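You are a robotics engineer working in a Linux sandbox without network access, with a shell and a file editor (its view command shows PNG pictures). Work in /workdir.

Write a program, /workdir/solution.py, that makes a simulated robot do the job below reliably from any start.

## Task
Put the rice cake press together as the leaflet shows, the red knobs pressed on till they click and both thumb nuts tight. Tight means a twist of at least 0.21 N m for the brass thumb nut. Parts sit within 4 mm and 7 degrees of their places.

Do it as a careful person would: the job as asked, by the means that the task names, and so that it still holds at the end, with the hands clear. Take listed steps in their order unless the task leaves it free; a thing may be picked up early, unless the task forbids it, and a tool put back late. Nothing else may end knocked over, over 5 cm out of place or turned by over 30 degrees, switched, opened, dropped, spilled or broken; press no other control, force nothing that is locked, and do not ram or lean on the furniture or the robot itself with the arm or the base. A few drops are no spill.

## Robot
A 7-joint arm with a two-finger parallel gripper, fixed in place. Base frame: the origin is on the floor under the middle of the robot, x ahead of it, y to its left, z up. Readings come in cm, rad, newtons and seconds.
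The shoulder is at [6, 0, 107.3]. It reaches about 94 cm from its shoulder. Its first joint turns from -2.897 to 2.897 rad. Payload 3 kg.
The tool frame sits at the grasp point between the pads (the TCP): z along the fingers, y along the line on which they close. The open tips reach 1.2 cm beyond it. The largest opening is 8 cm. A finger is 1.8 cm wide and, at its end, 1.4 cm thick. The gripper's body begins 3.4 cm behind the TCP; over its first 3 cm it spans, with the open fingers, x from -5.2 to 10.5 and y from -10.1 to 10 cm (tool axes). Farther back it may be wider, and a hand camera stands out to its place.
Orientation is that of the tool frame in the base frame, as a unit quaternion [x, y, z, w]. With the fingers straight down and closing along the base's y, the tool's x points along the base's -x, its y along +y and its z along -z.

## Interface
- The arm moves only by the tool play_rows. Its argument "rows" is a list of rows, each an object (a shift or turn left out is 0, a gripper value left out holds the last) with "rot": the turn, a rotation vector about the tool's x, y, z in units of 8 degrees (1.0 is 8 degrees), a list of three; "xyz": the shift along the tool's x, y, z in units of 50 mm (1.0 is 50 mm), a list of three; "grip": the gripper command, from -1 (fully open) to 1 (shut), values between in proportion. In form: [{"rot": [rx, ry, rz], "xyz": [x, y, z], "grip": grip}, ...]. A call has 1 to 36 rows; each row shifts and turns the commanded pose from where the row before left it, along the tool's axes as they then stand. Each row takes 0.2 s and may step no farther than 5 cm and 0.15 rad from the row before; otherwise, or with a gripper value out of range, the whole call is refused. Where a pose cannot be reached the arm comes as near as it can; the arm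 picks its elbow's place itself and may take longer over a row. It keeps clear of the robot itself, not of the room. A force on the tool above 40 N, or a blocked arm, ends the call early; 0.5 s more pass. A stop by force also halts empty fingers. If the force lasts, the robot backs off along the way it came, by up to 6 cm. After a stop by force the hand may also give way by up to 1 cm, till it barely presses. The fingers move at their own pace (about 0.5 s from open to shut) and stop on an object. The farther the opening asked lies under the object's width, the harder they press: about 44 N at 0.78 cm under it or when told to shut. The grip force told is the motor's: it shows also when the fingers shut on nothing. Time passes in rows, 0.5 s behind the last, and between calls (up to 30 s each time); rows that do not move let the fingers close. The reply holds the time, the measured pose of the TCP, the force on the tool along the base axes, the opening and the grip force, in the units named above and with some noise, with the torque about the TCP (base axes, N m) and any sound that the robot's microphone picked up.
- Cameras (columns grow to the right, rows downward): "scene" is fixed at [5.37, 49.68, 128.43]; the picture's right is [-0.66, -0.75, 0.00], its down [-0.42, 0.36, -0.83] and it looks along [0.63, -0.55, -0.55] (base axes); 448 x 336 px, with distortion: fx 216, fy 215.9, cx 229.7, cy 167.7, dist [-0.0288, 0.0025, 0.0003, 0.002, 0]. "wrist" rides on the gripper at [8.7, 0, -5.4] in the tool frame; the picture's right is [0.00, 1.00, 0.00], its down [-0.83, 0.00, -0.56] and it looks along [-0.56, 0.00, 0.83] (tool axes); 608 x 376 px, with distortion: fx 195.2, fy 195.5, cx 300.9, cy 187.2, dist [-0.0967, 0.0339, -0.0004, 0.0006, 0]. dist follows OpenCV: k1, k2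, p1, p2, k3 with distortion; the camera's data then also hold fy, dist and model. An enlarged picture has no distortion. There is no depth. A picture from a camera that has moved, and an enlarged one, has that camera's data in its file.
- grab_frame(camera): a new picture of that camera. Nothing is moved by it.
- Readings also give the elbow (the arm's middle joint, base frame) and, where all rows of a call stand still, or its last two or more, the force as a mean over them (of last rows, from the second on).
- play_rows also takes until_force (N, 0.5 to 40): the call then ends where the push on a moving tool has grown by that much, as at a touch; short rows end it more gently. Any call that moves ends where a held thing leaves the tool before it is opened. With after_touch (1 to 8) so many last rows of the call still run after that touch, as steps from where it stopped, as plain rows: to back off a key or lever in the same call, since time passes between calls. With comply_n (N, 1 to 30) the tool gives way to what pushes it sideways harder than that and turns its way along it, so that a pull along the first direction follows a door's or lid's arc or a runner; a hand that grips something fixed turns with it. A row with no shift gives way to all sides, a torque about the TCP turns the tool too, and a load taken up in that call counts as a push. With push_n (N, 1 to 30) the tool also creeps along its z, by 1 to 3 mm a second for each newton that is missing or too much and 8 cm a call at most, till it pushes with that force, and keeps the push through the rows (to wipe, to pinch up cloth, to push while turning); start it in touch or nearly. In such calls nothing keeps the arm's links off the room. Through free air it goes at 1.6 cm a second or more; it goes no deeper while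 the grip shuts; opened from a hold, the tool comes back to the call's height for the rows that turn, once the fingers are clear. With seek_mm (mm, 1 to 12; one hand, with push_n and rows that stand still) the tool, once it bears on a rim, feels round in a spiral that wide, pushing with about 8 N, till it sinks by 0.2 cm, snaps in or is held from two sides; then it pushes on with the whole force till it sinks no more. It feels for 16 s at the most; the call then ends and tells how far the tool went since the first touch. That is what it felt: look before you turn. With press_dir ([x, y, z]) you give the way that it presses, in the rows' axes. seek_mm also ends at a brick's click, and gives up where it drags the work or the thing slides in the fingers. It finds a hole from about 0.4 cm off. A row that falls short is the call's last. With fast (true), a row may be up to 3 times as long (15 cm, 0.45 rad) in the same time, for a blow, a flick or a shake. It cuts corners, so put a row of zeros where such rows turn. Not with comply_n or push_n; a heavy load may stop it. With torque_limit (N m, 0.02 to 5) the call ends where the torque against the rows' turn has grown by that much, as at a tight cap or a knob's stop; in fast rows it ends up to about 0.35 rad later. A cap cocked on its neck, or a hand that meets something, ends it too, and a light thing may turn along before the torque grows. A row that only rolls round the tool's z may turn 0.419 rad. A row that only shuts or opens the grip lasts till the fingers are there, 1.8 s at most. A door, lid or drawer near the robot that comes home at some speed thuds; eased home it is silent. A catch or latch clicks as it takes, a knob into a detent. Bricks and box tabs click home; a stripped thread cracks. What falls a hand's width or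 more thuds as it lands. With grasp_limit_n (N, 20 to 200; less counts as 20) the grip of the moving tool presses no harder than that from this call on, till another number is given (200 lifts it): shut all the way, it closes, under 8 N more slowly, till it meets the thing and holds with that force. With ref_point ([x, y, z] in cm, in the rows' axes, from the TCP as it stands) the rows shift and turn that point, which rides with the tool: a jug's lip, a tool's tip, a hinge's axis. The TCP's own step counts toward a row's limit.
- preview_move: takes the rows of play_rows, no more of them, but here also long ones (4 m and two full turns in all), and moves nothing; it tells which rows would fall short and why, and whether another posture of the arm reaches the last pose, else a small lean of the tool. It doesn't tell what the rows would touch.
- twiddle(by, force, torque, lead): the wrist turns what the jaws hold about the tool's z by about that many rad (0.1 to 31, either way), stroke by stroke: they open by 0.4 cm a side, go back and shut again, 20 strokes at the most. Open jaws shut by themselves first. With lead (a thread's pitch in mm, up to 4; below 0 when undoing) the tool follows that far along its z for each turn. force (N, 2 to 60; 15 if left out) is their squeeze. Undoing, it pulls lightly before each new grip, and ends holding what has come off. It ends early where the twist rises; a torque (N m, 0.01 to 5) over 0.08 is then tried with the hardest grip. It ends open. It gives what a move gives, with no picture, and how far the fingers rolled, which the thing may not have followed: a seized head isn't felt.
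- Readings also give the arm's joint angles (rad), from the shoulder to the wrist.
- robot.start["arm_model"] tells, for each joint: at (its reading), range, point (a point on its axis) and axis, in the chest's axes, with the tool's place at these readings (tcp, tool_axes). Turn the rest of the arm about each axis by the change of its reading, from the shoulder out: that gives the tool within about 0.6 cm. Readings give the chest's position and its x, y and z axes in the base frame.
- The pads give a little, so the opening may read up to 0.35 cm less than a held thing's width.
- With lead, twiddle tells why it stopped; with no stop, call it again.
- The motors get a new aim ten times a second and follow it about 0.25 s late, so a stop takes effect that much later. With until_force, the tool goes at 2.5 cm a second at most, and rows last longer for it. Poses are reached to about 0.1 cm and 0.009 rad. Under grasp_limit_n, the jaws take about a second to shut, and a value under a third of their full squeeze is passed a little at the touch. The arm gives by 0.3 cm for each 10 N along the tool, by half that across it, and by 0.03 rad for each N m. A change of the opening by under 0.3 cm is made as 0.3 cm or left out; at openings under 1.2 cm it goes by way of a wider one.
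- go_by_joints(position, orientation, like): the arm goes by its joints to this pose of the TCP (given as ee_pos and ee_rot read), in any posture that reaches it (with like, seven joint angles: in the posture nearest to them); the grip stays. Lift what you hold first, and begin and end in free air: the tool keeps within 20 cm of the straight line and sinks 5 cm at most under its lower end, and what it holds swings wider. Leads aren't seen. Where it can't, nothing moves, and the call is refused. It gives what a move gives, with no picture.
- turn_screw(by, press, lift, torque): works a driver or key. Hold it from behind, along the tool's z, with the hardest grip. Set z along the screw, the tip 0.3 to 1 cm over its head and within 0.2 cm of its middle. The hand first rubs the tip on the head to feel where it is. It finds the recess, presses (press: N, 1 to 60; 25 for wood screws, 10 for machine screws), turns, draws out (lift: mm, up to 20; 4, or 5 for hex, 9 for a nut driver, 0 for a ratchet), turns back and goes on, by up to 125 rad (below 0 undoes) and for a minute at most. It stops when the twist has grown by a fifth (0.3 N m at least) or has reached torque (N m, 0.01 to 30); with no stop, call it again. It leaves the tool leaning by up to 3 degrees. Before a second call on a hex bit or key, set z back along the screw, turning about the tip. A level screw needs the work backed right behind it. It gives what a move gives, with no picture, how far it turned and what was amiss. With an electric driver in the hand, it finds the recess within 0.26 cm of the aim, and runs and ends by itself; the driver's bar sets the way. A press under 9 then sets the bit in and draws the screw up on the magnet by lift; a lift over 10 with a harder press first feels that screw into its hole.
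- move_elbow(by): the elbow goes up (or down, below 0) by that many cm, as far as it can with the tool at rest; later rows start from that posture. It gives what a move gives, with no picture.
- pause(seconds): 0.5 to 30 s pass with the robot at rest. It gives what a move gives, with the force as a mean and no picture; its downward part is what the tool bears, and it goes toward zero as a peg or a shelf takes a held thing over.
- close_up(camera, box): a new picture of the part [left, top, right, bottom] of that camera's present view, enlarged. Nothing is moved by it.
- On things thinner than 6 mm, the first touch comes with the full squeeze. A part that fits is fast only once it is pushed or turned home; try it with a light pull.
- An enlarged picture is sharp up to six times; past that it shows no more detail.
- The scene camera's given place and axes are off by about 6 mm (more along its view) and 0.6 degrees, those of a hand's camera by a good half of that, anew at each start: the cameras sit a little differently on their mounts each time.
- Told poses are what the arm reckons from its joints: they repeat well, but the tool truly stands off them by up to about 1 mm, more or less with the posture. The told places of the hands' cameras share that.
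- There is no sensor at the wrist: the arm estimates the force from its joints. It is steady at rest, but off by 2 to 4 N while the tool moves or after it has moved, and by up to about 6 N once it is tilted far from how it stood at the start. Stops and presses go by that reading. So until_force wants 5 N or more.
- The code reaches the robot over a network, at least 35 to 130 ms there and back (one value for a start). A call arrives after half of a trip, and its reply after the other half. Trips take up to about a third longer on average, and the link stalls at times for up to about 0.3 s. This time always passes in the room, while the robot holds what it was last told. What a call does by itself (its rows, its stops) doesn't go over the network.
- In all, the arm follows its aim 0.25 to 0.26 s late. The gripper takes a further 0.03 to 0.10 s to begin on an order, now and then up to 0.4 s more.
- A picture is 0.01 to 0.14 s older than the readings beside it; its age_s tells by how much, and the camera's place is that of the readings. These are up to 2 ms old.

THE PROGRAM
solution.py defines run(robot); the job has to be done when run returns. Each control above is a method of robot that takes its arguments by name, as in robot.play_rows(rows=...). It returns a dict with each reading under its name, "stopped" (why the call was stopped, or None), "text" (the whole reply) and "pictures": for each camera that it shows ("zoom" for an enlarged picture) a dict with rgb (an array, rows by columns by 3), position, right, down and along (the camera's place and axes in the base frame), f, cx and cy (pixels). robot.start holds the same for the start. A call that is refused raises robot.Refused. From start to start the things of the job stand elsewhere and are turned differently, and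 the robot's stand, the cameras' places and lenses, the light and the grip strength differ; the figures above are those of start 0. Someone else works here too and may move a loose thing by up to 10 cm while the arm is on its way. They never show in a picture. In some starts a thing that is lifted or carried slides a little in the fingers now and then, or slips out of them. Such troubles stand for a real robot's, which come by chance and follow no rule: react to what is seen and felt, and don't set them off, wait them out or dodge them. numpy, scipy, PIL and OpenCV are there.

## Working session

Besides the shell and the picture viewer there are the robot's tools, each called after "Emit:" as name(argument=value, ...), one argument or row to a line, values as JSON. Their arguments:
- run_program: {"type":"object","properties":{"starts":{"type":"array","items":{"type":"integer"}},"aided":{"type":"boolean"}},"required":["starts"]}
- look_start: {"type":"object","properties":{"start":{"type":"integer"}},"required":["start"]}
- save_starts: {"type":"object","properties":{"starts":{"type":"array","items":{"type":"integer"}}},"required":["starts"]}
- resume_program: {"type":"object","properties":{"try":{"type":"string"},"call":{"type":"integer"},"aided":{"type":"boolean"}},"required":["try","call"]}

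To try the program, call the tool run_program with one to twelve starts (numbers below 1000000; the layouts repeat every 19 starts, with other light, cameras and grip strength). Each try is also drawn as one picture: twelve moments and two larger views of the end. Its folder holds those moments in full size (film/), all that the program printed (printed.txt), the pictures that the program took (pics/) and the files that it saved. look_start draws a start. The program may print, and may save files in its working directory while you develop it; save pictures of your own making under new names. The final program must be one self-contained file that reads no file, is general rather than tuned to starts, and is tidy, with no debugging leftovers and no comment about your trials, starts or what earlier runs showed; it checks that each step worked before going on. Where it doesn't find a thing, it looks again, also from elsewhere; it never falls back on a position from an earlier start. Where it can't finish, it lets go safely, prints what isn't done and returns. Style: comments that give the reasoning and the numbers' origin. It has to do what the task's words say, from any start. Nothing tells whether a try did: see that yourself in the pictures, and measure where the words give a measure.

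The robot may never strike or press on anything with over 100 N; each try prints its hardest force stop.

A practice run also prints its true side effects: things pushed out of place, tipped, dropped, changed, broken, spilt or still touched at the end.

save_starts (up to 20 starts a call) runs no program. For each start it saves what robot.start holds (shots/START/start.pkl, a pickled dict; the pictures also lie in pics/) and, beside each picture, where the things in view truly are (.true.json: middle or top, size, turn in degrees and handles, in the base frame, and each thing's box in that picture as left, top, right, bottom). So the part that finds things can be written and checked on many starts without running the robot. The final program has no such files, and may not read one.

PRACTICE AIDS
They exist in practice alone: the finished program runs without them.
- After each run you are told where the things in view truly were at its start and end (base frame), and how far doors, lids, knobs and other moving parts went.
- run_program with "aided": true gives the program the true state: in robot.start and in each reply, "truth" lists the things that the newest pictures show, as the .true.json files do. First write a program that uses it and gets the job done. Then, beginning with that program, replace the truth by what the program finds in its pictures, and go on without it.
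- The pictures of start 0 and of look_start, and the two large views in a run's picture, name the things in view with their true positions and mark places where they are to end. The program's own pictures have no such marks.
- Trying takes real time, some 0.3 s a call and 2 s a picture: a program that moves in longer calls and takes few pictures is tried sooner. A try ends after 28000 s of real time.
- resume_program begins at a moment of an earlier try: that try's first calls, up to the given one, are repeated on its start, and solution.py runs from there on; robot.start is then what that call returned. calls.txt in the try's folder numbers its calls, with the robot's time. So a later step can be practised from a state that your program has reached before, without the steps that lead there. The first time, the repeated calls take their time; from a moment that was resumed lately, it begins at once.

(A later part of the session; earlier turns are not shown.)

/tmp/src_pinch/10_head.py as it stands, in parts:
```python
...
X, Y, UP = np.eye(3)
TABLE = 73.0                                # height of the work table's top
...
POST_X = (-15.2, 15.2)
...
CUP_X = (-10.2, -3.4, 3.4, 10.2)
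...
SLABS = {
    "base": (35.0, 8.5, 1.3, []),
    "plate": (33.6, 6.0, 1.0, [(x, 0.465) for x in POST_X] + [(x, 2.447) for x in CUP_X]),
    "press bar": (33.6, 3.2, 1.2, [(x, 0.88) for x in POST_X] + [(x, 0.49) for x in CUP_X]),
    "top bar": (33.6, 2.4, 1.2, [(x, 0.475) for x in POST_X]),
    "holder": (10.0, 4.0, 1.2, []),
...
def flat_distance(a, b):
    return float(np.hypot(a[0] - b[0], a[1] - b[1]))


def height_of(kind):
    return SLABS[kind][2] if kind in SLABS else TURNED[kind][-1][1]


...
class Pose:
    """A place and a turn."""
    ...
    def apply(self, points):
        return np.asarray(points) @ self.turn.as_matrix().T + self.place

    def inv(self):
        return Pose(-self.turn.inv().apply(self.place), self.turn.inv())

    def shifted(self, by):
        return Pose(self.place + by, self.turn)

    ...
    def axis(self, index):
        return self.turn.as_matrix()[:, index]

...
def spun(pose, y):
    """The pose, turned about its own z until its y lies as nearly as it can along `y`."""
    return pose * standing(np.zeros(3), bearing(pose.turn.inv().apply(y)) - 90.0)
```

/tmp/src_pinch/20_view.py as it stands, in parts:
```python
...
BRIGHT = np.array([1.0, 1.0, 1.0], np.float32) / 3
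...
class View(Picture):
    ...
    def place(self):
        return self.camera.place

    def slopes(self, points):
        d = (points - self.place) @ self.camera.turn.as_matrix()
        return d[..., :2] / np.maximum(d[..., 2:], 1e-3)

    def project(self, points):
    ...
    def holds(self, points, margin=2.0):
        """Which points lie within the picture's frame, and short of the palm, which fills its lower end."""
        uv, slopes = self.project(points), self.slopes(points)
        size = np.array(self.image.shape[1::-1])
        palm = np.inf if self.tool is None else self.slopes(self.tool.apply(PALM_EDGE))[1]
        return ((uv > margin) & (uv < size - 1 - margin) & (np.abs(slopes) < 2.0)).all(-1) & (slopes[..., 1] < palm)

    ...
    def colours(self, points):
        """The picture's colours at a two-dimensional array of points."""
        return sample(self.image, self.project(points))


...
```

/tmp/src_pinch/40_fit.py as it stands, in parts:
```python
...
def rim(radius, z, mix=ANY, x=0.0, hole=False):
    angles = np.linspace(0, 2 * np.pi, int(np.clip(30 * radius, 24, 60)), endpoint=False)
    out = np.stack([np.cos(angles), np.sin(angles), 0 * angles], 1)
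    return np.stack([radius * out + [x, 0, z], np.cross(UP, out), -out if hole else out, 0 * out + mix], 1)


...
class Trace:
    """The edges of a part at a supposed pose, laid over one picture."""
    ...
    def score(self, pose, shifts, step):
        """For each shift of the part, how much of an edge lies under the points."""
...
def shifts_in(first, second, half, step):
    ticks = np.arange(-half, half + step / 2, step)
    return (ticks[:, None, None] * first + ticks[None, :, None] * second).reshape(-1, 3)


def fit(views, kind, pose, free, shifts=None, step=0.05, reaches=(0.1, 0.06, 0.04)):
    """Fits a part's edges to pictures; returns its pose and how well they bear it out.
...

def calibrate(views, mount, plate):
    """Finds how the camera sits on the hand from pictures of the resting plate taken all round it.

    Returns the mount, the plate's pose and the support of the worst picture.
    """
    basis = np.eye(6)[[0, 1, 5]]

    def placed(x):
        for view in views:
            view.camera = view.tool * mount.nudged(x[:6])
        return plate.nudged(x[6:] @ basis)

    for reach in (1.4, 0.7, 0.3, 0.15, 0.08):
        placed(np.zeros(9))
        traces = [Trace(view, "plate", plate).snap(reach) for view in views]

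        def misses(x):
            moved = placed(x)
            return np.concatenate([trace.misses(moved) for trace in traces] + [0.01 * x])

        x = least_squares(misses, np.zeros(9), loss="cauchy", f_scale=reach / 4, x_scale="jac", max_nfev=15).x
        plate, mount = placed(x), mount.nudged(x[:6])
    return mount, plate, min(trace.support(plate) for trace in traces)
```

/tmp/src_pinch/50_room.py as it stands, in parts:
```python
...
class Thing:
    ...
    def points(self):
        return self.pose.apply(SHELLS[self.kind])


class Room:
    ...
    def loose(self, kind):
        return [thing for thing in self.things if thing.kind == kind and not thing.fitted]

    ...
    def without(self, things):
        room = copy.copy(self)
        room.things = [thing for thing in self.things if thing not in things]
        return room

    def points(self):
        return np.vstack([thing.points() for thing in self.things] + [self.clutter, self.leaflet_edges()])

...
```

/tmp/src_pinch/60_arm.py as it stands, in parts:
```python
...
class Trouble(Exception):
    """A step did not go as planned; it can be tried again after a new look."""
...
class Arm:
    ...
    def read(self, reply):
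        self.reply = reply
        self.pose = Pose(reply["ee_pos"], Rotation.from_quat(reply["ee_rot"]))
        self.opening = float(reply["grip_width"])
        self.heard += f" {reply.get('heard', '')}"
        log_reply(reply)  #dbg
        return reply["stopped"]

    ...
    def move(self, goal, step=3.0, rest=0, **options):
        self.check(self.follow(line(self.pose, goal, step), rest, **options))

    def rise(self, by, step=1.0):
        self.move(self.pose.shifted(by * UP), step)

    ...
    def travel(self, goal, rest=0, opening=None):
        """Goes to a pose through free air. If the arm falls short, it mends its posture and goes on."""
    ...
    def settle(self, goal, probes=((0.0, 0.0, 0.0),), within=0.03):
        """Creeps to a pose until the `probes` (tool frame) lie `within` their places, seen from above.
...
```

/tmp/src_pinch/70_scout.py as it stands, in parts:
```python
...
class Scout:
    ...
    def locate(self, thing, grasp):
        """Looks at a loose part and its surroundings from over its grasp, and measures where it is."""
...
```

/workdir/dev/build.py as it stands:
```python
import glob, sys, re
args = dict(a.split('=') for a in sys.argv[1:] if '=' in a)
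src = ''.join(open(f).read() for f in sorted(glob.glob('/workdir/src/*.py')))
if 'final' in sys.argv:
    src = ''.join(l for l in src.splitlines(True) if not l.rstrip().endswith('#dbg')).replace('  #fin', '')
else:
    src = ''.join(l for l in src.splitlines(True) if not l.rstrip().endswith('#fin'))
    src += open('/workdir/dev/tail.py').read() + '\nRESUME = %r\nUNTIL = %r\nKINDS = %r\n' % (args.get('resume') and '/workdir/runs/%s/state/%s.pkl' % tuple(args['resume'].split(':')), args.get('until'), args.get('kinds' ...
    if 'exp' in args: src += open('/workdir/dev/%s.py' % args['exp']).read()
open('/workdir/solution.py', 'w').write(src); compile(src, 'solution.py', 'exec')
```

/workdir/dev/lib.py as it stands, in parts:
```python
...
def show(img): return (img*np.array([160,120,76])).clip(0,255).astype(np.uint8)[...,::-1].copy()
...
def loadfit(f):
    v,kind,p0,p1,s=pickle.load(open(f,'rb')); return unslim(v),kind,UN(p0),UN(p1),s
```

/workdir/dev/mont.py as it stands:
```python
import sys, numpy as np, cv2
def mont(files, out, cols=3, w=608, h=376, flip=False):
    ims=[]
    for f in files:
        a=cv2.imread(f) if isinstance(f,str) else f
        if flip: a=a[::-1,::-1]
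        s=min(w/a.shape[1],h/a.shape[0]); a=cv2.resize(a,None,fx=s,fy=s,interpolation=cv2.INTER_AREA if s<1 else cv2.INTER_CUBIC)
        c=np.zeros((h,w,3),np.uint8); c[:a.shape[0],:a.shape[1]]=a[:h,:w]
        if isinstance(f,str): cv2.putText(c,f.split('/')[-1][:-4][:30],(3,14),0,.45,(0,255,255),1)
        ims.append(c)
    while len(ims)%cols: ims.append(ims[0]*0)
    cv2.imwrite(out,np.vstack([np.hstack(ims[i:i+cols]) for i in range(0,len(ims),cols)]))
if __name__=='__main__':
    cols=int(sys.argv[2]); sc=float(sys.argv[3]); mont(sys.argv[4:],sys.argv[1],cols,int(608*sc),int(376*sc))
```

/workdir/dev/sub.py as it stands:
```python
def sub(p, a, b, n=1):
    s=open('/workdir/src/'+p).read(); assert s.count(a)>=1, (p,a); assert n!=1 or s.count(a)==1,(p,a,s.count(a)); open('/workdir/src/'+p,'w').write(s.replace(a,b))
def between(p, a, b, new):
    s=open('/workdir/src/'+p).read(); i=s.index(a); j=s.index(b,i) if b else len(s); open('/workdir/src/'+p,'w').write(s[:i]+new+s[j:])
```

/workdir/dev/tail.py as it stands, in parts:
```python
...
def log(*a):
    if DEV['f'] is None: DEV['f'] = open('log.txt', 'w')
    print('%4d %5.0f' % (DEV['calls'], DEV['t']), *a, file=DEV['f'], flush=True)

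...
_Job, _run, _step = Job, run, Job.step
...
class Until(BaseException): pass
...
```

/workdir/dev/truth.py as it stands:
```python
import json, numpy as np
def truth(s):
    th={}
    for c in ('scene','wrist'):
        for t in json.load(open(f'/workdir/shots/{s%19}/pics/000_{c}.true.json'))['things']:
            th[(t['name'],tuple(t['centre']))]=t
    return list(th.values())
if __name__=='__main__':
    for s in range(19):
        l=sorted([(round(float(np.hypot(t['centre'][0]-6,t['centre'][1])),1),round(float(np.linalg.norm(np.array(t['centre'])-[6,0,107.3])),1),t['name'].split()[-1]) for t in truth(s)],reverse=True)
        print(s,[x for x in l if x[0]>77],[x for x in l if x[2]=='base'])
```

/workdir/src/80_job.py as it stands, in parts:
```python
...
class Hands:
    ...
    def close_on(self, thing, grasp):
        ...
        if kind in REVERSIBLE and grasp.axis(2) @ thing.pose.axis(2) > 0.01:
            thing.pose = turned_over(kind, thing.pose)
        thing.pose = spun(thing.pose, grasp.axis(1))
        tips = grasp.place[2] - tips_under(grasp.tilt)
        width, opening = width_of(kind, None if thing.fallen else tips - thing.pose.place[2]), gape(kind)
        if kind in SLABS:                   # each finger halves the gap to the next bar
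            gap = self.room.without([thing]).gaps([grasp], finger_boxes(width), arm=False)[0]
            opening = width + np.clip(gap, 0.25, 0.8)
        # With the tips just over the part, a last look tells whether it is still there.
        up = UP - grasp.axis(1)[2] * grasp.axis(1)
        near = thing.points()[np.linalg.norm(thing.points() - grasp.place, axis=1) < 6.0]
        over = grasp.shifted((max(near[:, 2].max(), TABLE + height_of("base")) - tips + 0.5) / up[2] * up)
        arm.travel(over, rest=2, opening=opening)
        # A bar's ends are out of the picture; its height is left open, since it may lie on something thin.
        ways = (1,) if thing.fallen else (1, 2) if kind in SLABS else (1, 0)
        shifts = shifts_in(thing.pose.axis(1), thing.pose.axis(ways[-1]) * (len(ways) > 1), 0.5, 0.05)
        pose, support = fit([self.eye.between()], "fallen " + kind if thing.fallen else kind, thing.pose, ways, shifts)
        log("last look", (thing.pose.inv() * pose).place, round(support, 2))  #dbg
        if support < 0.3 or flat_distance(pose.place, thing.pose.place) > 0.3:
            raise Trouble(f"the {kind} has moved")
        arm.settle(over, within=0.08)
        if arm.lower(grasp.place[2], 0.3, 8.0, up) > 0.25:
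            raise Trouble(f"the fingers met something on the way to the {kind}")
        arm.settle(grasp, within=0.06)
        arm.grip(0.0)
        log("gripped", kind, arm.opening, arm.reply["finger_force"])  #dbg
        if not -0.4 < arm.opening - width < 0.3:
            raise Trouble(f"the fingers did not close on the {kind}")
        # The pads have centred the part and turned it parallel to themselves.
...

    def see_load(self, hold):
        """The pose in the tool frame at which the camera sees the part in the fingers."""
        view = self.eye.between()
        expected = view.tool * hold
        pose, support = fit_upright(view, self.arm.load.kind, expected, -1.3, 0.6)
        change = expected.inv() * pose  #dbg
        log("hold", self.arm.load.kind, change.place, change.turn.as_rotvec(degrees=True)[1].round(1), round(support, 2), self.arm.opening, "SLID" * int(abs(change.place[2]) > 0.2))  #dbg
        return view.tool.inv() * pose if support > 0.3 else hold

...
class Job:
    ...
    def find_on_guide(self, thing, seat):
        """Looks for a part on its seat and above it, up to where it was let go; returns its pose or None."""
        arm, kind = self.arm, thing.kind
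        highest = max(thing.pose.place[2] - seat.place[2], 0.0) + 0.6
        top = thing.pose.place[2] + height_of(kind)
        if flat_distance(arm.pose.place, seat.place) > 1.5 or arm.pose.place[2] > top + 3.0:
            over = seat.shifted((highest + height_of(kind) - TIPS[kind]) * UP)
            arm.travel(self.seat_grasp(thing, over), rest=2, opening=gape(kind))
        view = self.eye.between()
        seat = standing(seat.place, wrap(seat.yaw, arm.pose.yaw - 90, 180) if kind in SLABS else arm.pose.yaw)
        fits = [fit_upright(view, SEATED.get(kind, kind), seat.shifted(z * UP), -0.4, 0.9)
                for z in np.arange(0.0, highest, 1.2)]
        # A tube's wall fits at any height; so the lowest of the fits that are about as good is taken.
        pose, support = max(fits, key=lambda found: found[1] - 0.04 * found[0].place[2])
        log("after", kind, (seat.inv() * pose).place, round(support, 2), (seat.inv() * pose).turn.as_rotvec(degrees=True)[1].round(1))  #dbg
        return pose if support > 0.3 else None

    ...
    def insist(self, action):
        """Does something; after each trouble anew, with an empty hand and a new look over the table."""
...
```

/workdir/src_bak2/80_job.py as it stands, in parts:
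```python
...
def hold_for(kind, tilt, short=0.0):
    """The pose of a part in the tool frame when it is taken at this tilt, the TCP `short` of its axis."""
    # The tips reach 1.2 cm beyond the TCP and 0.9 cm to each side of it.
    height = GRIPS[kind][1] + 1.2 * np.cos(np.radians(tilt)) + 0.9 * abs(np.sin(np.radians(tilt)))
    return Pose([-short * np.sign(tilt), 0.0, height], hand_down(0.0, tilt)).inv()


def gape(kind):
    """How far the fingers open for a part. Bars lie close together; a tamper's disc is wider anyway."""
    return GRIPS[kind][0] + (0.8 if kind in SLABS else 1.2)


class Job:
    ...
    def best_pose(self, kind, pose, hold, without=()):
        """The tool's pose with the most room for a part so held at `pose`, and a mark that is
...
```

View /tmp/m.png

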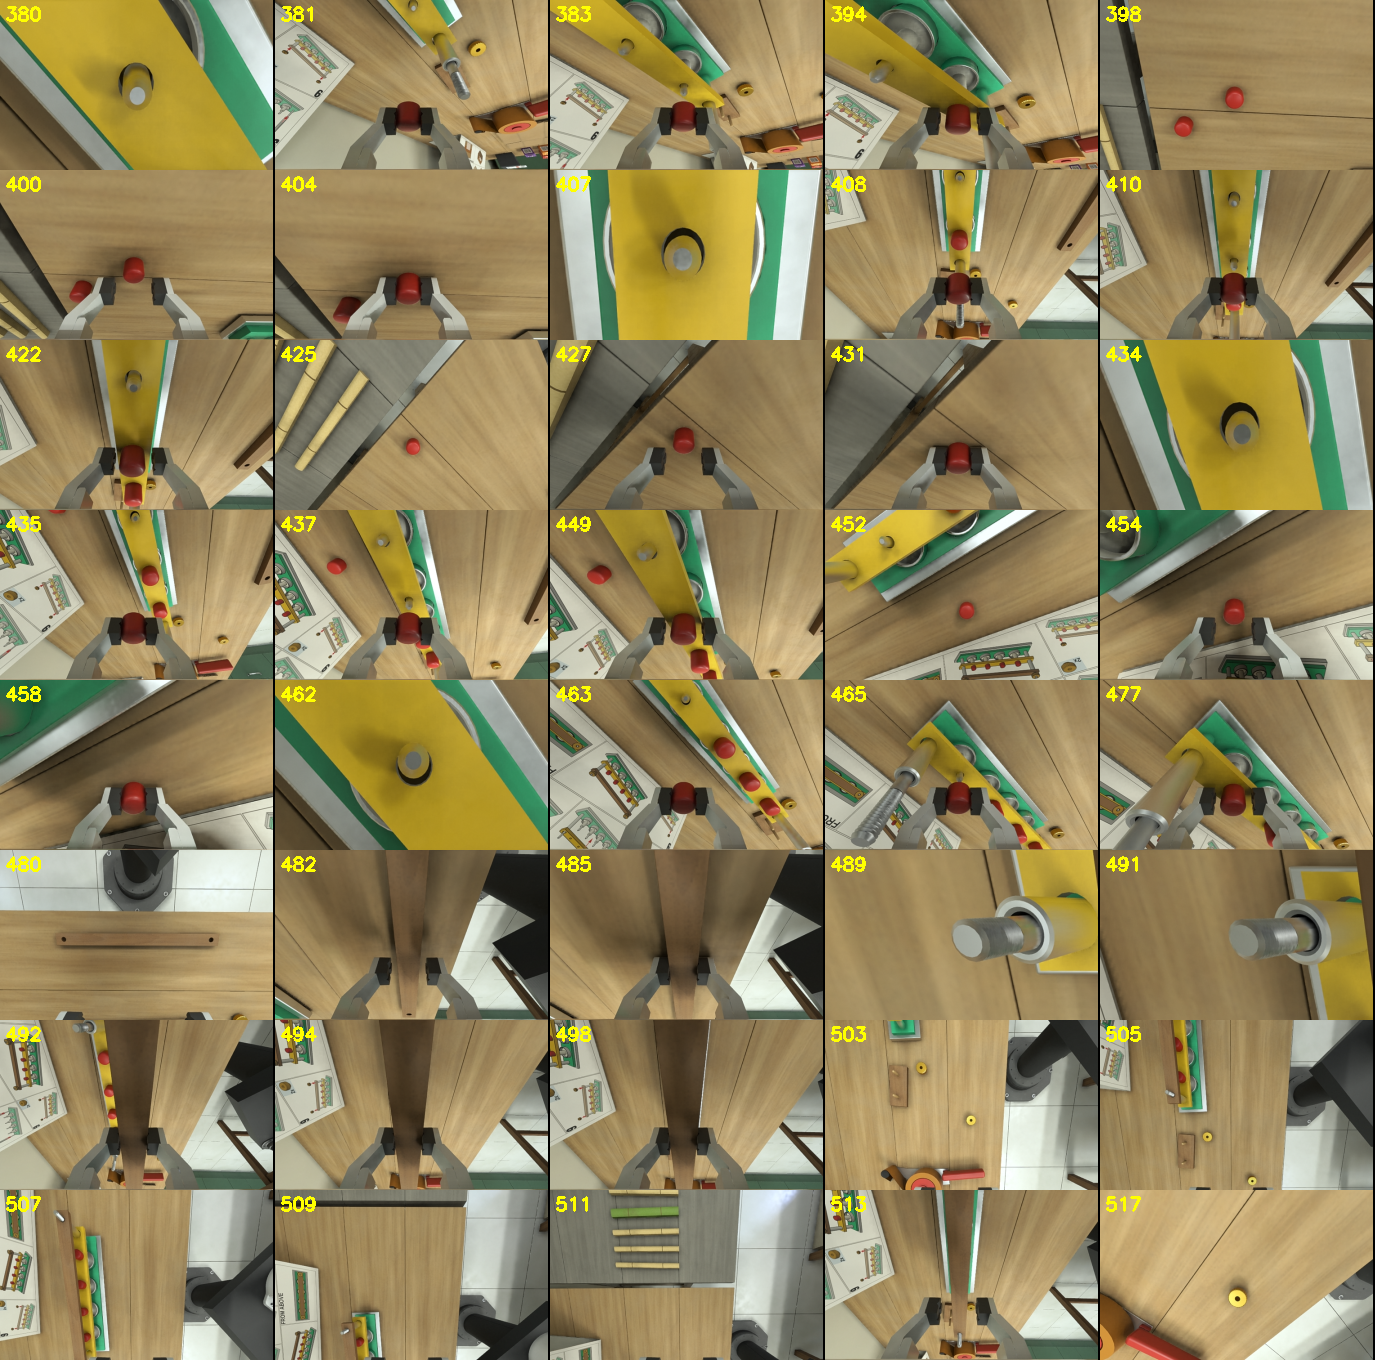

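```bash
cd /workdir/dev; cat > th.py <<'E'
from lib import *
import lib
_e=edges_of
def edges_of2(kind,eye):
    if kind.startswith('end '):
        k=kind[4:]; r=SLABS[k][3][0][1]
        return rim(r,SLABS[k][2],BRIGHT,-np.sign(eye[0])*POST_X[1],hole=True)
    return _e(kind,eye)
lib.edges_of=edges_of2
def sc(v,kind,p):
    t=Trace(v,'end '+kind,p)
    if len(t.points)<10: return -1,len(t.points),0
    sh=shifts_in(p.axis(0)*4,p.axis(1),.2,.025)
    s=t.score(p,sh,0.03)/len(t.points)
    return s.max(),len(t.points),(sh[s.argmax()]@p.axis(0))
res={}; crops={}
for f in sorted(glob.glob('/workdir/runs/0[3-6]*/fits/*close_on_*.pkl')):
    if not any(k in f for k in ('_plate','_pressbar','_topbar')): continue
    v,kind,p0,p1,s=loadfit(f)
    if s<.3 or p0.place[2]>73.3 or flat_distance(p0.place,p1.place)>.3: continue
    near=np.sign(p1.inv().apply(v.place)[0])
    a=sc(v,kind,p1); w=max(sc(v,kind,p1.shifted(near*d*p1.axis(0)))[0] for d in np.arange(2,10.1,1))
    res.setdefault(kind,[]).append((a[0],a[1],a[2]*near,w,f))
    c=v.project(p1.apply([-near*15.2,0,SLABS[kind][2]])).round().astype(int)
    im=cv2.copyMakeBorder(show(v.image),40,40,40,40,0)[c[1]+15:c[1]+65,c[0]:c[0]+80]
    crops.setdefault(kind,[]).append((a[0],im))
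rows=[]
for k,r in res.items():
    a=np.array([x[:4] for x in r]); print(k,len(a)); 
    for i,n in enumerate(('right','points','dx','wrong')): print('  ',n,np.percentile(a[:,i],[0,2,10,50,90,100]).round(2))
    print([x[4][14:45] for x in sorted(r)[:4]])
    cs=[c for _,c in sorted(crops[k],key=lambda c:c[0]) if c.shape==(50,80,3)]; rows.append(np.hstack(cs[:6]+cs[-2:]))
cv2.imwrite('/tmp/m.png',cv2.resize(np.vstack(rows),None,fx=2.2,fy=2.2,interpolation=cv2.INTER_CUBIC))
E
python3 th.py
```

```text
top bar 62
   right [-1.   -1.   -1.   -1.   -1.    0.79]
   points [ 0.  0.  0.  0.  0. 18.]
   dx [-0.3  -0.18  0.   -0.   -0.    0.  ]
   wrong [0.04 0.04 0.05 0.06 0.09 0.09]
['061_start45/fits/0490_close_on_', '054_start46/fits/0493_close_on_', '058_start46/fits/0704_close_on_', '058_start24/fits/0827_close_on_']
press bar 72
   right [-1.   -1.   -1.   -1.   -1.    0.83]
   points [ 0.  0.  0.  0.  0. 15.]
   dx [-0.3  -0.16  0.   -0.   -0.    0.  ]
   wrong [-0.04 -0.    0.03  0.24  0.36  0.44]
['061_start45/fits/0345_close_on_', '061_start54/fits/0315_close_on_', '040_start11/fits/0390_close_on_', '049_start27/fits/0362_close_on_']
plate 158
   right [-1.   -1.   -1.   -1.    0.79  0.85]
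   points [ 0.  0.  0.  0. 24. 24.]
   dx [-0.2  -0.2  -0.13 -0.    0.    0.  ]
   wrong [0.05 0.15 0.25 0.34 0.44 0.56]
['061_start45/fits/0040_close_on_', '049_start34/fits/0026_close_on_', '049_start22/fits/0041_close_on_', '040_start11/fits/0028_close_on_']
```

View /tmp/m.png

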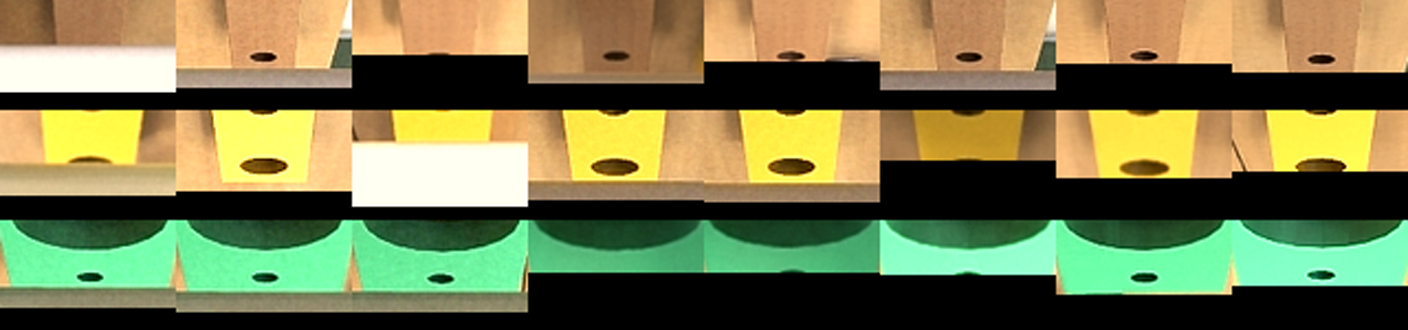

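```bash
cd /workdir/dev; cat > th.py <<'E'
from lib import *
import lib
_e=edges_of
def edges_of2(kind,eye):
    if kind.startswith('end of '):
        k=kind[7:]; r=SLABS[k][3][0][1]
        return rim(r,SLABS[k][2],BRIGHT,-np.sign(eye[0])*POST_X[1],hole=True)
    return _e(kind,eye)
lib.edges_of=edges_of2
def sc(v,kind,p):
    q,s=fit([v],'end of '+kind,p,(0,1),shifts_in(4*p.axis(0),p.axis(1),.2,.025),0.03)
    return s
def dark(v,kind,p):
    r,top=SLABS[kind][3][0][1],SLABS[kind][2]; x=-np.sign(p.inv().apply(v.place)[0])*POST_X[1]
    out=rim(1.0,0.0)[:,0]; sh=shifts_in(4*p.axis(0),p.axis(1),.2,.025)
    a,b=(v.colours(p.apply(k*out+[x,0,top])+sh[:,None])@BRIGHT for k in (0.6*r,r+0.55))
    return (np.percentile(a,80,axis=1)/np.percentile(b,20,axis=1)).min()
res={}
for f in sorted(glob.glob('/workdir/runs/0[3-6]*/fits/*close_on_*.pkl')):
    if not any(k in f for k in ('_plate','_pressbar','_topbar')): continue
    v,kind,p0,p1,s=loadfit(f)
    if s<.3 or p0.place[2]>73.3 or flat_distance(p0.place,p1.place)>.3: continue
    near=np.sign(p1.inv().apply(v.place)[0])
    far=p1.apply([-near*16.8,0,SLABS[kind][2]])
    if v.slopes(far)[1]>v.slopes(v.tool.apply([2.4,0,-3.45]))[1] or v.project(far)[1]>v.image.shape[0]-2: continue
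    v.tool=None
    ws=[p1.shifted(near*d*p1.axis(0)) for d in np.arange(1.5,10.1,.5)]
    res.setdefault(kind,[]).append((sc(v,kind,p1),max(sc(v,kind,w) for w in ws),dark(v,kind,p1),min(dark(v,kind,w) for w in ws),f))
for k,r in res.items():
    a=np.array([x[:4] for x in r]); print(k,len(a)); 
    for i,n in enumerate(('right','wrong','dark right','dark wrong')): print('  ',n,np.percentile(a[:,i],[0,2,10,50,90,98,100]).round(2))
E
python3 th.py
```

```text
plate 31
   right [1. 1. 1. 1. 1. 1. 1.]
   wrong [0.38 0.4  0.46 0.62 0.75 0.77 0.79]
   dark right [0.14 0.15 0.17 0.43 0.49 0.55 0.6 ]
   dark wrong [0.77 0.77 0.82 0.9  1.01 1.02 1.02]
press bar 3
   right [0.88 0.89 0.91 1.   1.   1.   1.  ]
   wrong [0.   0.   0.   0.   0.8  0.96 1.  ]
   dark right [0.31 0.31 0.32 0.32 0.32 0.32 0.32]
   dark wrong [0.91 0.91 0.92 0.96 1.   1.01 1.02]
top bar 5
   right [1. 1. 1. 1. 1. 1. 1.]
   wrong [0. 0. 0. 0. 0. 0. 0.]
   dark right [0.41 0.41 0.41 0.46 0.47 0.48 0.48]
   dark wrong [0.97 0.97 0.98 0.99 1.   1.   1.  ]
```

```bash
cd /workdir; for k in "after plate" "hold plate" ; do grep -h "$k" runs/0[3-6]*/log.txt | sed 's/.*\] //' | awk -v k="$k" '{print (k=="after plate")?$1:$2}' | sort -n | awk '{a[NR]=$1} END{print NR, a[1],a[2],a[3],a[4],a[6],a[int(NR*.1)],a[int(NR*.5)],a[NR]}'; done; grep -H "after plate" runs/0[3-6]*/log.txt | awk '$(NF-1)<0.7' | cut -c1-150 | head -20
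cd dev; cat > th2.py <<'E'
from lib import *
r=[];w=[]
for f in sorted(glob.glob('/workdir/runs/06[01]*/fits/*fit_upright_plate.pkl')):
    v,kind,p0,p1,s=loadfit(f)
    if p1.place[2]>74.6 or p1.place[2]<74.1 or s<.6: continue
    r.append(s); w.append([fit([v],'plate',p1.shifted(d*p1.axis(0)),(1,2,4),np.outer(np.arange(-.4,.9,.05),UP))[1] for d in (-6.8,-6,-5,-4,-3,3,4,5,6,6.8)])
    if len(r)>40: break
print(np.percentile(r,[0,10,50,100])); print(np.max(w,0),np.median(w,0))
E
python3 th2.py
```

```text
101 0.49 0.56 0.6 0.61 0.65 0.66 0.81 0.97
507 0.0 0.48 0.5 0.5 0.53 0.7 0.86 1.0
runs/033_start0/log.txt:  61   132 after plate [ 0.   -0.05 -0.01] 0.85
runs/033_start1/log.txt:  50    94 after plate [-0.   -0.09 -0.02] 0.66
runs/033_start2/log.txt:  46    89 after plate [ 0.    0.01 -0.01] 0.85
runs/033_start3/log.txt:  68   127 after plate [ 0.   -0.01  0.05] 0.68
runs/033_start4/log.txt:  45    86 after plate [-0.    0.01  0.02] 0.78
runs/033_start5/log.txt:  49    89 after plate [ 0.    0.01 -0.07] 0.74
runs/033_start7/log.txt:  56   105 after plate [ 0.   -0.04 -0.05] 0.92
runs/033_start8/log.txt:  76   148 after plate [-0.   -0.08  0.02] 0.6
runs/033_start9/log.txt:  64   116 after plate [-0.   -0.02 -0.05] 0.49
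runs/040_start16/log.txt:  52    94 after plate [-0.   -0.05  0.01] 0.66 -0.2
runs/040_start18/log.txt:  79   152 after plate [ 0.   -0.01 -0.01] 0.67 0.7
runs/040_start5/log.txt:  55    97 after plate [0.   0.02 0.05] 0.61 0.2
runs/049_start31/log.txt:  56    98 after plate [0.   0.07 0.03] 0.67 0.9
runs/054_start33/log.txt:  82   170 after plate [-0.    0.02  0.01] 0.69 0.1
runs/058_start21/log.txt: 143   345 after plate [-0.    0.03 -0.06] 0.66 -0.6
runs/058_start24/log.txt: 116   249 after plate [ 0.   -0.01 -0.08] 0.66 -0.2
runs/060_start28/log.txt: 248   588 after plate [ 0.   -0.01  0.02] 0.69 0.1
runs/060_start31/log.txt: 147   322 after plate [ 0.   -0.06 -0.01] 0.65 0.1
runs/060_start33/log.txt:  57   114 after plate [-0.   -0.   -0.02] 0.66 -0.7
runs/061_start45/log.txt:  69   146 after plate [ 0.   -0.04  0.  ] 0.66 0.7
[0.677 0.68  0.691 0.792]
[0.969 0.505 0.53  0.529 0.483 0.515 0.495 0.464 0.5   0.775] [0.792 0.464 0.47  0.485 0.48  0.455 0.442 0.463 0.495 0.688]
```

```bash
cd /workdir/dev; cat > th2.py <<'E'
from lib import *
r=[];w=[]
def cup(v,p):
    x=-3.4 if p.inv().apply(v.place)[0]<0 else 3.4
    return fit([v],'cup',p*Pose([x,0,0]),(0,1),shifts_in(X,Y,.3,.05))[1]
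for f in sorted(glob.glob('/workdir/runs/0[3-6]*/fits/*fit_upright_plate.pkl')):
    v,kind,p0,p1,s=loadfit(f)
    if p1.place[2]>74.5 or p1.place[2]<74.1 or s<.45 or abs(p1.axis(0)[2])>.02: continue
    r.append((cup(v,p1),s,f[14:45]))
    if len(r)%5==0: w.append([cup(v,p1.shifted(d*p1.axis(0))) for d in (-6,-5,-4,-3,-2,2,3,4,5,6)])
print(len(r),np.percentile([a[0] for a in r],[0,2,10,50,100]),sorted(r)[:5]); print(np.max(w,0),np.median(w,0))
E
python3 th2.py
```

```text
17 [0.667 0.672 0.733 0.933 1.   ] [(0.6666666666666666, 0.7916666666666666, '060_start22/fits/0179_fit_uprig'), (0.6833333333333333, 0.6470588235294118, '040_start18/fits/0079_fit_uprig'), (0.7666666666666667, 0.5808823529411765, '058_start30/fits/0111_fit_uprig'), (0.7666666666666667, 0.7373737373737373, '059_start21/fits/0150_fit_uprig'), (0.7833333333333333, 0.6296296296296297, '058_start21/fits/0143_fit_uprig')]
[0.    0.    0.    0.    0.    0.    0.    0.    0.183 0.983] [0.    0.    0.    0.    0.    0.    0.    0.    0.    0.978]
```

```bash
cd /workdir; diff -r src src_bak11 && echo same; md5sum solution.py final_v11.py; ls -d runs/06[4-9]* | tr '\n' ' '; ls dev/e*.py; cat dev/e9.py
```

```text
same
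79cb04f351b0b29c602fc2522c008378  solution.py
79cb04f351b0b29c602fc2522c008378  final_v11.py
runs/064_start49 runs/065_start49 runs/066_start55 runs/066_start56 runs/066_start57 runs/066_start58 runs/066_start59 runs/066_start60 runs/066_start61 runs/066_start62 runs/066_start63 runs/066_start64 runs/066_start65 runs/066_start66 dev/e1.py
dev/e2.py
dev/e3.py
dev/e4.py
dev/e5.py
dev/e6.py
dev/e7.py
dev/e8.py
dev/e9.py
dev/ed.py
dev/exp_settle.py
dev/exp_survey.py
dev/ext.py

# test only: let bars fall during their carry, with some roll
_travel = Arm.travel
SAB = dict(n={}, rng=None)
def travel(self, goal, rest=0, opening=None):
    if SAB['rng'] is None: SAB['rng'] = np.random.default_rng(int(time.time() * 1000) % 1000003)
    rng = SAB['rng']; th = self.load
    if th is not None and th.kind in SLABS and not th.fallen and not th.fitted and SAB['n'].get(th.kind, 0) < 2:
        way = self.route(goal, self.opening)
        if len(way) > 3 and rng.random() < 0.75:
            SAB['n'][th.kind] = SAB['n'].get(th.kind, 0) + 1
            n = int(rng.integers(min(4, len(way) - 1), len(way))); n = min(n, 30)
            poses = [self.pose] + way[:n + 1]
            steps = [a.inv() * b for a, b in zip(poses, poses[1:])]
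            rows = [{"xyz": (s.place / 5).tolist(), "rot": (s.turn.as_rotvec(degrees=True) / 8).tolist()} for s in steps]
            k = int(rng.integers(0, 5)); sign = float(rng.choice([-1, 1]))
            while k and self.gaps([poses[-1].nudged(np.array([0, 0, 0, sign * 0.14 * k, 0, 0]))])[0] < 1.0: k -= 1
            rows += [{"rot": [sign, 0, 0]} for _ in range(k)]
            rows[-2 if not k else -1]['grip'] = float(max(1 - (self.opening + 2.6) / 4, -1))
            self.read(self.robot.play_rows(rows=rows)); log('SABOTAGE', th.kind, self.pose.place, 'roll', k, 'on base', SAB['job'].scout.base.pose.inv().apply(self.pose.place))
            if k: self.read(self.robot.play_rows(rows=[{"rot": [-sign, 0, 0]} for _ in range(k)]))
            self.read(self.robot.play_rows(rows=[{"xyz": [0, 0, -0.4]}]))
            self.grip(0.0); self.check(None)
    return _travel(self, goal, rest, opening)
Arm.travel = travel
_init = _Job.__init__
def init(self, robot): _init(self, robot); SAB['job'] = self
_Job.__init__ = init
```

```bash
cd /workdir; cat > /tmp/ed.py <<'E'
exec(open('/workdir/dev/sub.py').read())
sub('40_fit.py','''def calibrate(views, mount, plate):''','''def far_hole_shown(view, kind, pose):
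    """Whether a bar's far hole is within 8 mm of its place; the long edges fit wherever it lies along itself."""
    top, radius = height_of(kind), SLABS[kind][3][0][1]
    x = -np.copysign(POST_X[1], pose.inv().apply(view.place)[0])
    shifts = shifts_in(4 * pose.axis(0), pose.axis(1), 0.2, 0.025)[:, None]
    inside, outside = (view.colours(pose.apply(rim(r, top, x=x)[:, 0]) + shifts) @ BRIGHT
                       for r in (0.6 * radius, radius + 0.55))
    log("far hole", kind, (np.percentile(inside, 80, axis=1) / (np.percentile(outside, 20, axis=1) + 0.01)).min().round(2), view.holds(pose.apply(rim(radius + 0.55, top, x=x)[:, 0])).mean())  #dbg
    # A hole has up to 0.6 of the brightness round it, any other place 0.8 and more.
    return bool((np.percentile(inside, 80, axis=1) < 0.7 * np.percentile(outside, 20, axis=1)).any())


def calibrate(views, mount, plate):''')
between('80_job.py','        # With the tips just over the part, a last look','        arm.settle(over, within=0.08)','''        up = UP - grasp.axis(1)[2] * grasp.axis(1)
        near = thing.points()[np.linalg.norm(thing.points() - grasp.place, axis=1) < 6.0]
        over = grasp.shifted((max(near[:, 2].max(), TABLE + height_of("base")) - tips + 0.5) / up[2] * up)
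        self.last_look(thing, over, opening)
''')
sub('80_job.py','''    def see_load(self, hold):''','''    def last_look(self, thing, over, opening):
        """Brings the fingertips just `over` a part, and makes sure that it is still there."""
        kind, pose = thing.kind, thing.pose
        lengthwise = kind in SLABS and not thing.fallen and not thing.fitted
        # From 3.5 cm higher, a bar's far end shows past the palm.
        self.arm.travel(over.shifted(3.5 * lengthwise * UP), rest=2, opening=opening)
        view = self.eye.between()
        # A bar's height is left open, since it may lie on something thin.
        ways = (1,) if thing.fallen else (1, 2) if kind in SLABS else (1, 0)
        shifts = shifts_in(pose.axis(1), pose.axis(ways[-1]) * (len(ways) > 1), 0.5, 0.05)
        seen, support = fit([view], "fallen " + kind if thing.fallen else kind, pose, ways, shifts)
        log("last look", (pose.inv() * seen).place, round(support, 2))  #dbg
        if support < 0.3 or flat_distance(seen.place, pose.place) > 0.3:
            raise Trouble(f"the {kind} has moved")
        if lengthwise:
            if not far_hole_shown(view, kind, seen):
                raise Trouble(f"the {kind} has shifted along itself")
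            self.arm.move(over, 1.0, rest=1)

    def see_load(self, hold):''')
sub('80_job.py','''        log("after", kind,''','''        if kind == "plate":                 # its sides look the same with a post through one of its cups
            cup = pose * Pose(CUP_X[1] * X)
            support = min(support, fit([view], "cup", cup, (0, 1), shifts_in(X, Y, 0.2, 0.05))[1])
        log("after", kind,''')
E
python3 /tmp/ed.py; sed -n '/def close_on/,/def see_load/p' src/80_job.py
cat > dev/e10.py <<'E'

# test only: last look at each bar, with the believed place right and shifted along the bar
def build(job):
    job.insist(job.scout.explore); rng = np.random.default_rng(int(time.time()) % 10007); hands, room = job.hands, job.room
    for kind in ("plate", "press bar", "top bar"):
        thing = room.loose(kind)[0]; job.scout.locate(thing, None); true = thing.pose
        for d in (0.0, 6.8 if kind == "plate" else 5.0, -6.8 if kind == "plate" else -5.0, float(rng.uniform(2, 9) * rng.choice([-1, 1]))):
            thing.pose = true.shifted(d * true.axis(0))
            grasp = best_pose(room.without([thing]), kind, thing.pose, hold_for(kind, 0))[0]
            thing.pose = spun(thing.pose, grasp.axis(1))
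            try: hands.last_look(thing, grasp.shifted(1.55 * UP), gape(kind)); log("RESULT", kind, round(d, 1), "accepted")
            except Trouble as e: log("RESULT", kind, round(d, 1), e)
        thing.pose = true
    job.arm.rise(10); raise Until()
_Job.build = build
E
python3 dev/build.py exp=e10
```

```text
    def close_on(self, thing, grasp):
        """Comes down on a part and grips it."""
        arm, kind = self.arm, thing.kind
        # A part looks the same when turned about its axis, so its frame is made to match the hand's.
        if kind in REVERSIBLE and grasp.axis(2) @ thing.pose.axis(2) > 0.01:
            thing.pose = turned_over(kind, thing.pose)
        thing.pose = spun(thing.pose, grasp.axis(1))
        tips = grasp.place[2] - tips_under(grasp.tilt)
        width, opening = width_of(kind, None if thing.fallen else tips - thing.pose.place[2]), gape(kind)
        if kind in SLABS:                   # each finger halves the gap to the next bar
            gap = self.room.without([thing]).gaps([grasp], finger_boxes(width), arm=False)[0]
            opening = width + np.clip(gap, 0.25, 0.8)
        up = UP - grasp.axis(1)[2] * grasp.axis(1)
        near = thing.points()[np.linalg.norm(thing.points() - grasp.place, axis=1) < 6.0]
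        over = grasp.shifted((max(near[:, 2].max(), TABLE + height_of("base")) - tips + 0.5) / up[2] * up)
        self.last_look(thing, over, opening)
        arm.settle(over, within=0.08)
        if arm.lower(grasp.place[2], 0.3, 8.0, up) > 0.25:
            raise Trouble(f"the fingers met something on the way to the {kind}")
        arm.settle(grasp, within=0.06)
        arm.grip(0.0)
        log("gripped", kind, arm.opening, arm.reply["finger_force"])  #dbg
        if not -0.4 < arm.opening - width < 0.3:
            raise Trouble(f"the fingers did not close on the {kind}")
        # The pads have centred the part and turned it parallel to themselves.
        hold = arm.pose.inv() * thing.pose
        arm.load, arm.width = thing, width
        arm.hold = Pose(hold.place * [1, 0, 1], Rotation.from_rotvec(hold.turn.as_rotvec() * Y))
        thing.fallen = thing.fallen and kind in ROUND
        if not thing.fallen:
            self.sight = self.see_load(arm.hold)

    def last_look(self, thing, over, opening):
        """Brings the fingertips just `over` a part, and makes sure that it is still there."""
        kind, pose = thing.kind, thing.pose
        lengthwise = kind in SLABS and not thing.fallen and not thing.fitted
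        # From 3.5 cm higher, a bar's far end shows past the palm.
        self.arm.travel(over.shifted(3.5 * lengthwise * UP), rest=2, opening=opening)
        view = self.eye.between()
        # A bar's height is left open, since it may lie on something thin.
        ways = (1,) if thing.fallen else (1, 2) if kind in SLABS else (1, 0)
        shifts = shifts_in(pose.axis(1), pose.axis(ways[-1]) * (len(ways) > 1), 0.5, 0.05)
        seen, support = fit([view], "fallen " + kind if thing.fallen else kind, pose, ways, shifts)
        log("last look", (pose.inv() * seen).place, round(support, 2))  #dbg
        if support < 0.3 or flat_distance(seen.place, pose.place) > 0.3:
            raise Trouble(f"the {kind} has moved")
        if lengthwise:
            if not far_hole_shown(view, kind, seen):
                raise Trouble(f"the {kind} has shifted along itself")
            self.arm.move(over, 1.0, rest=1)

    def see_load(self, hold):
```

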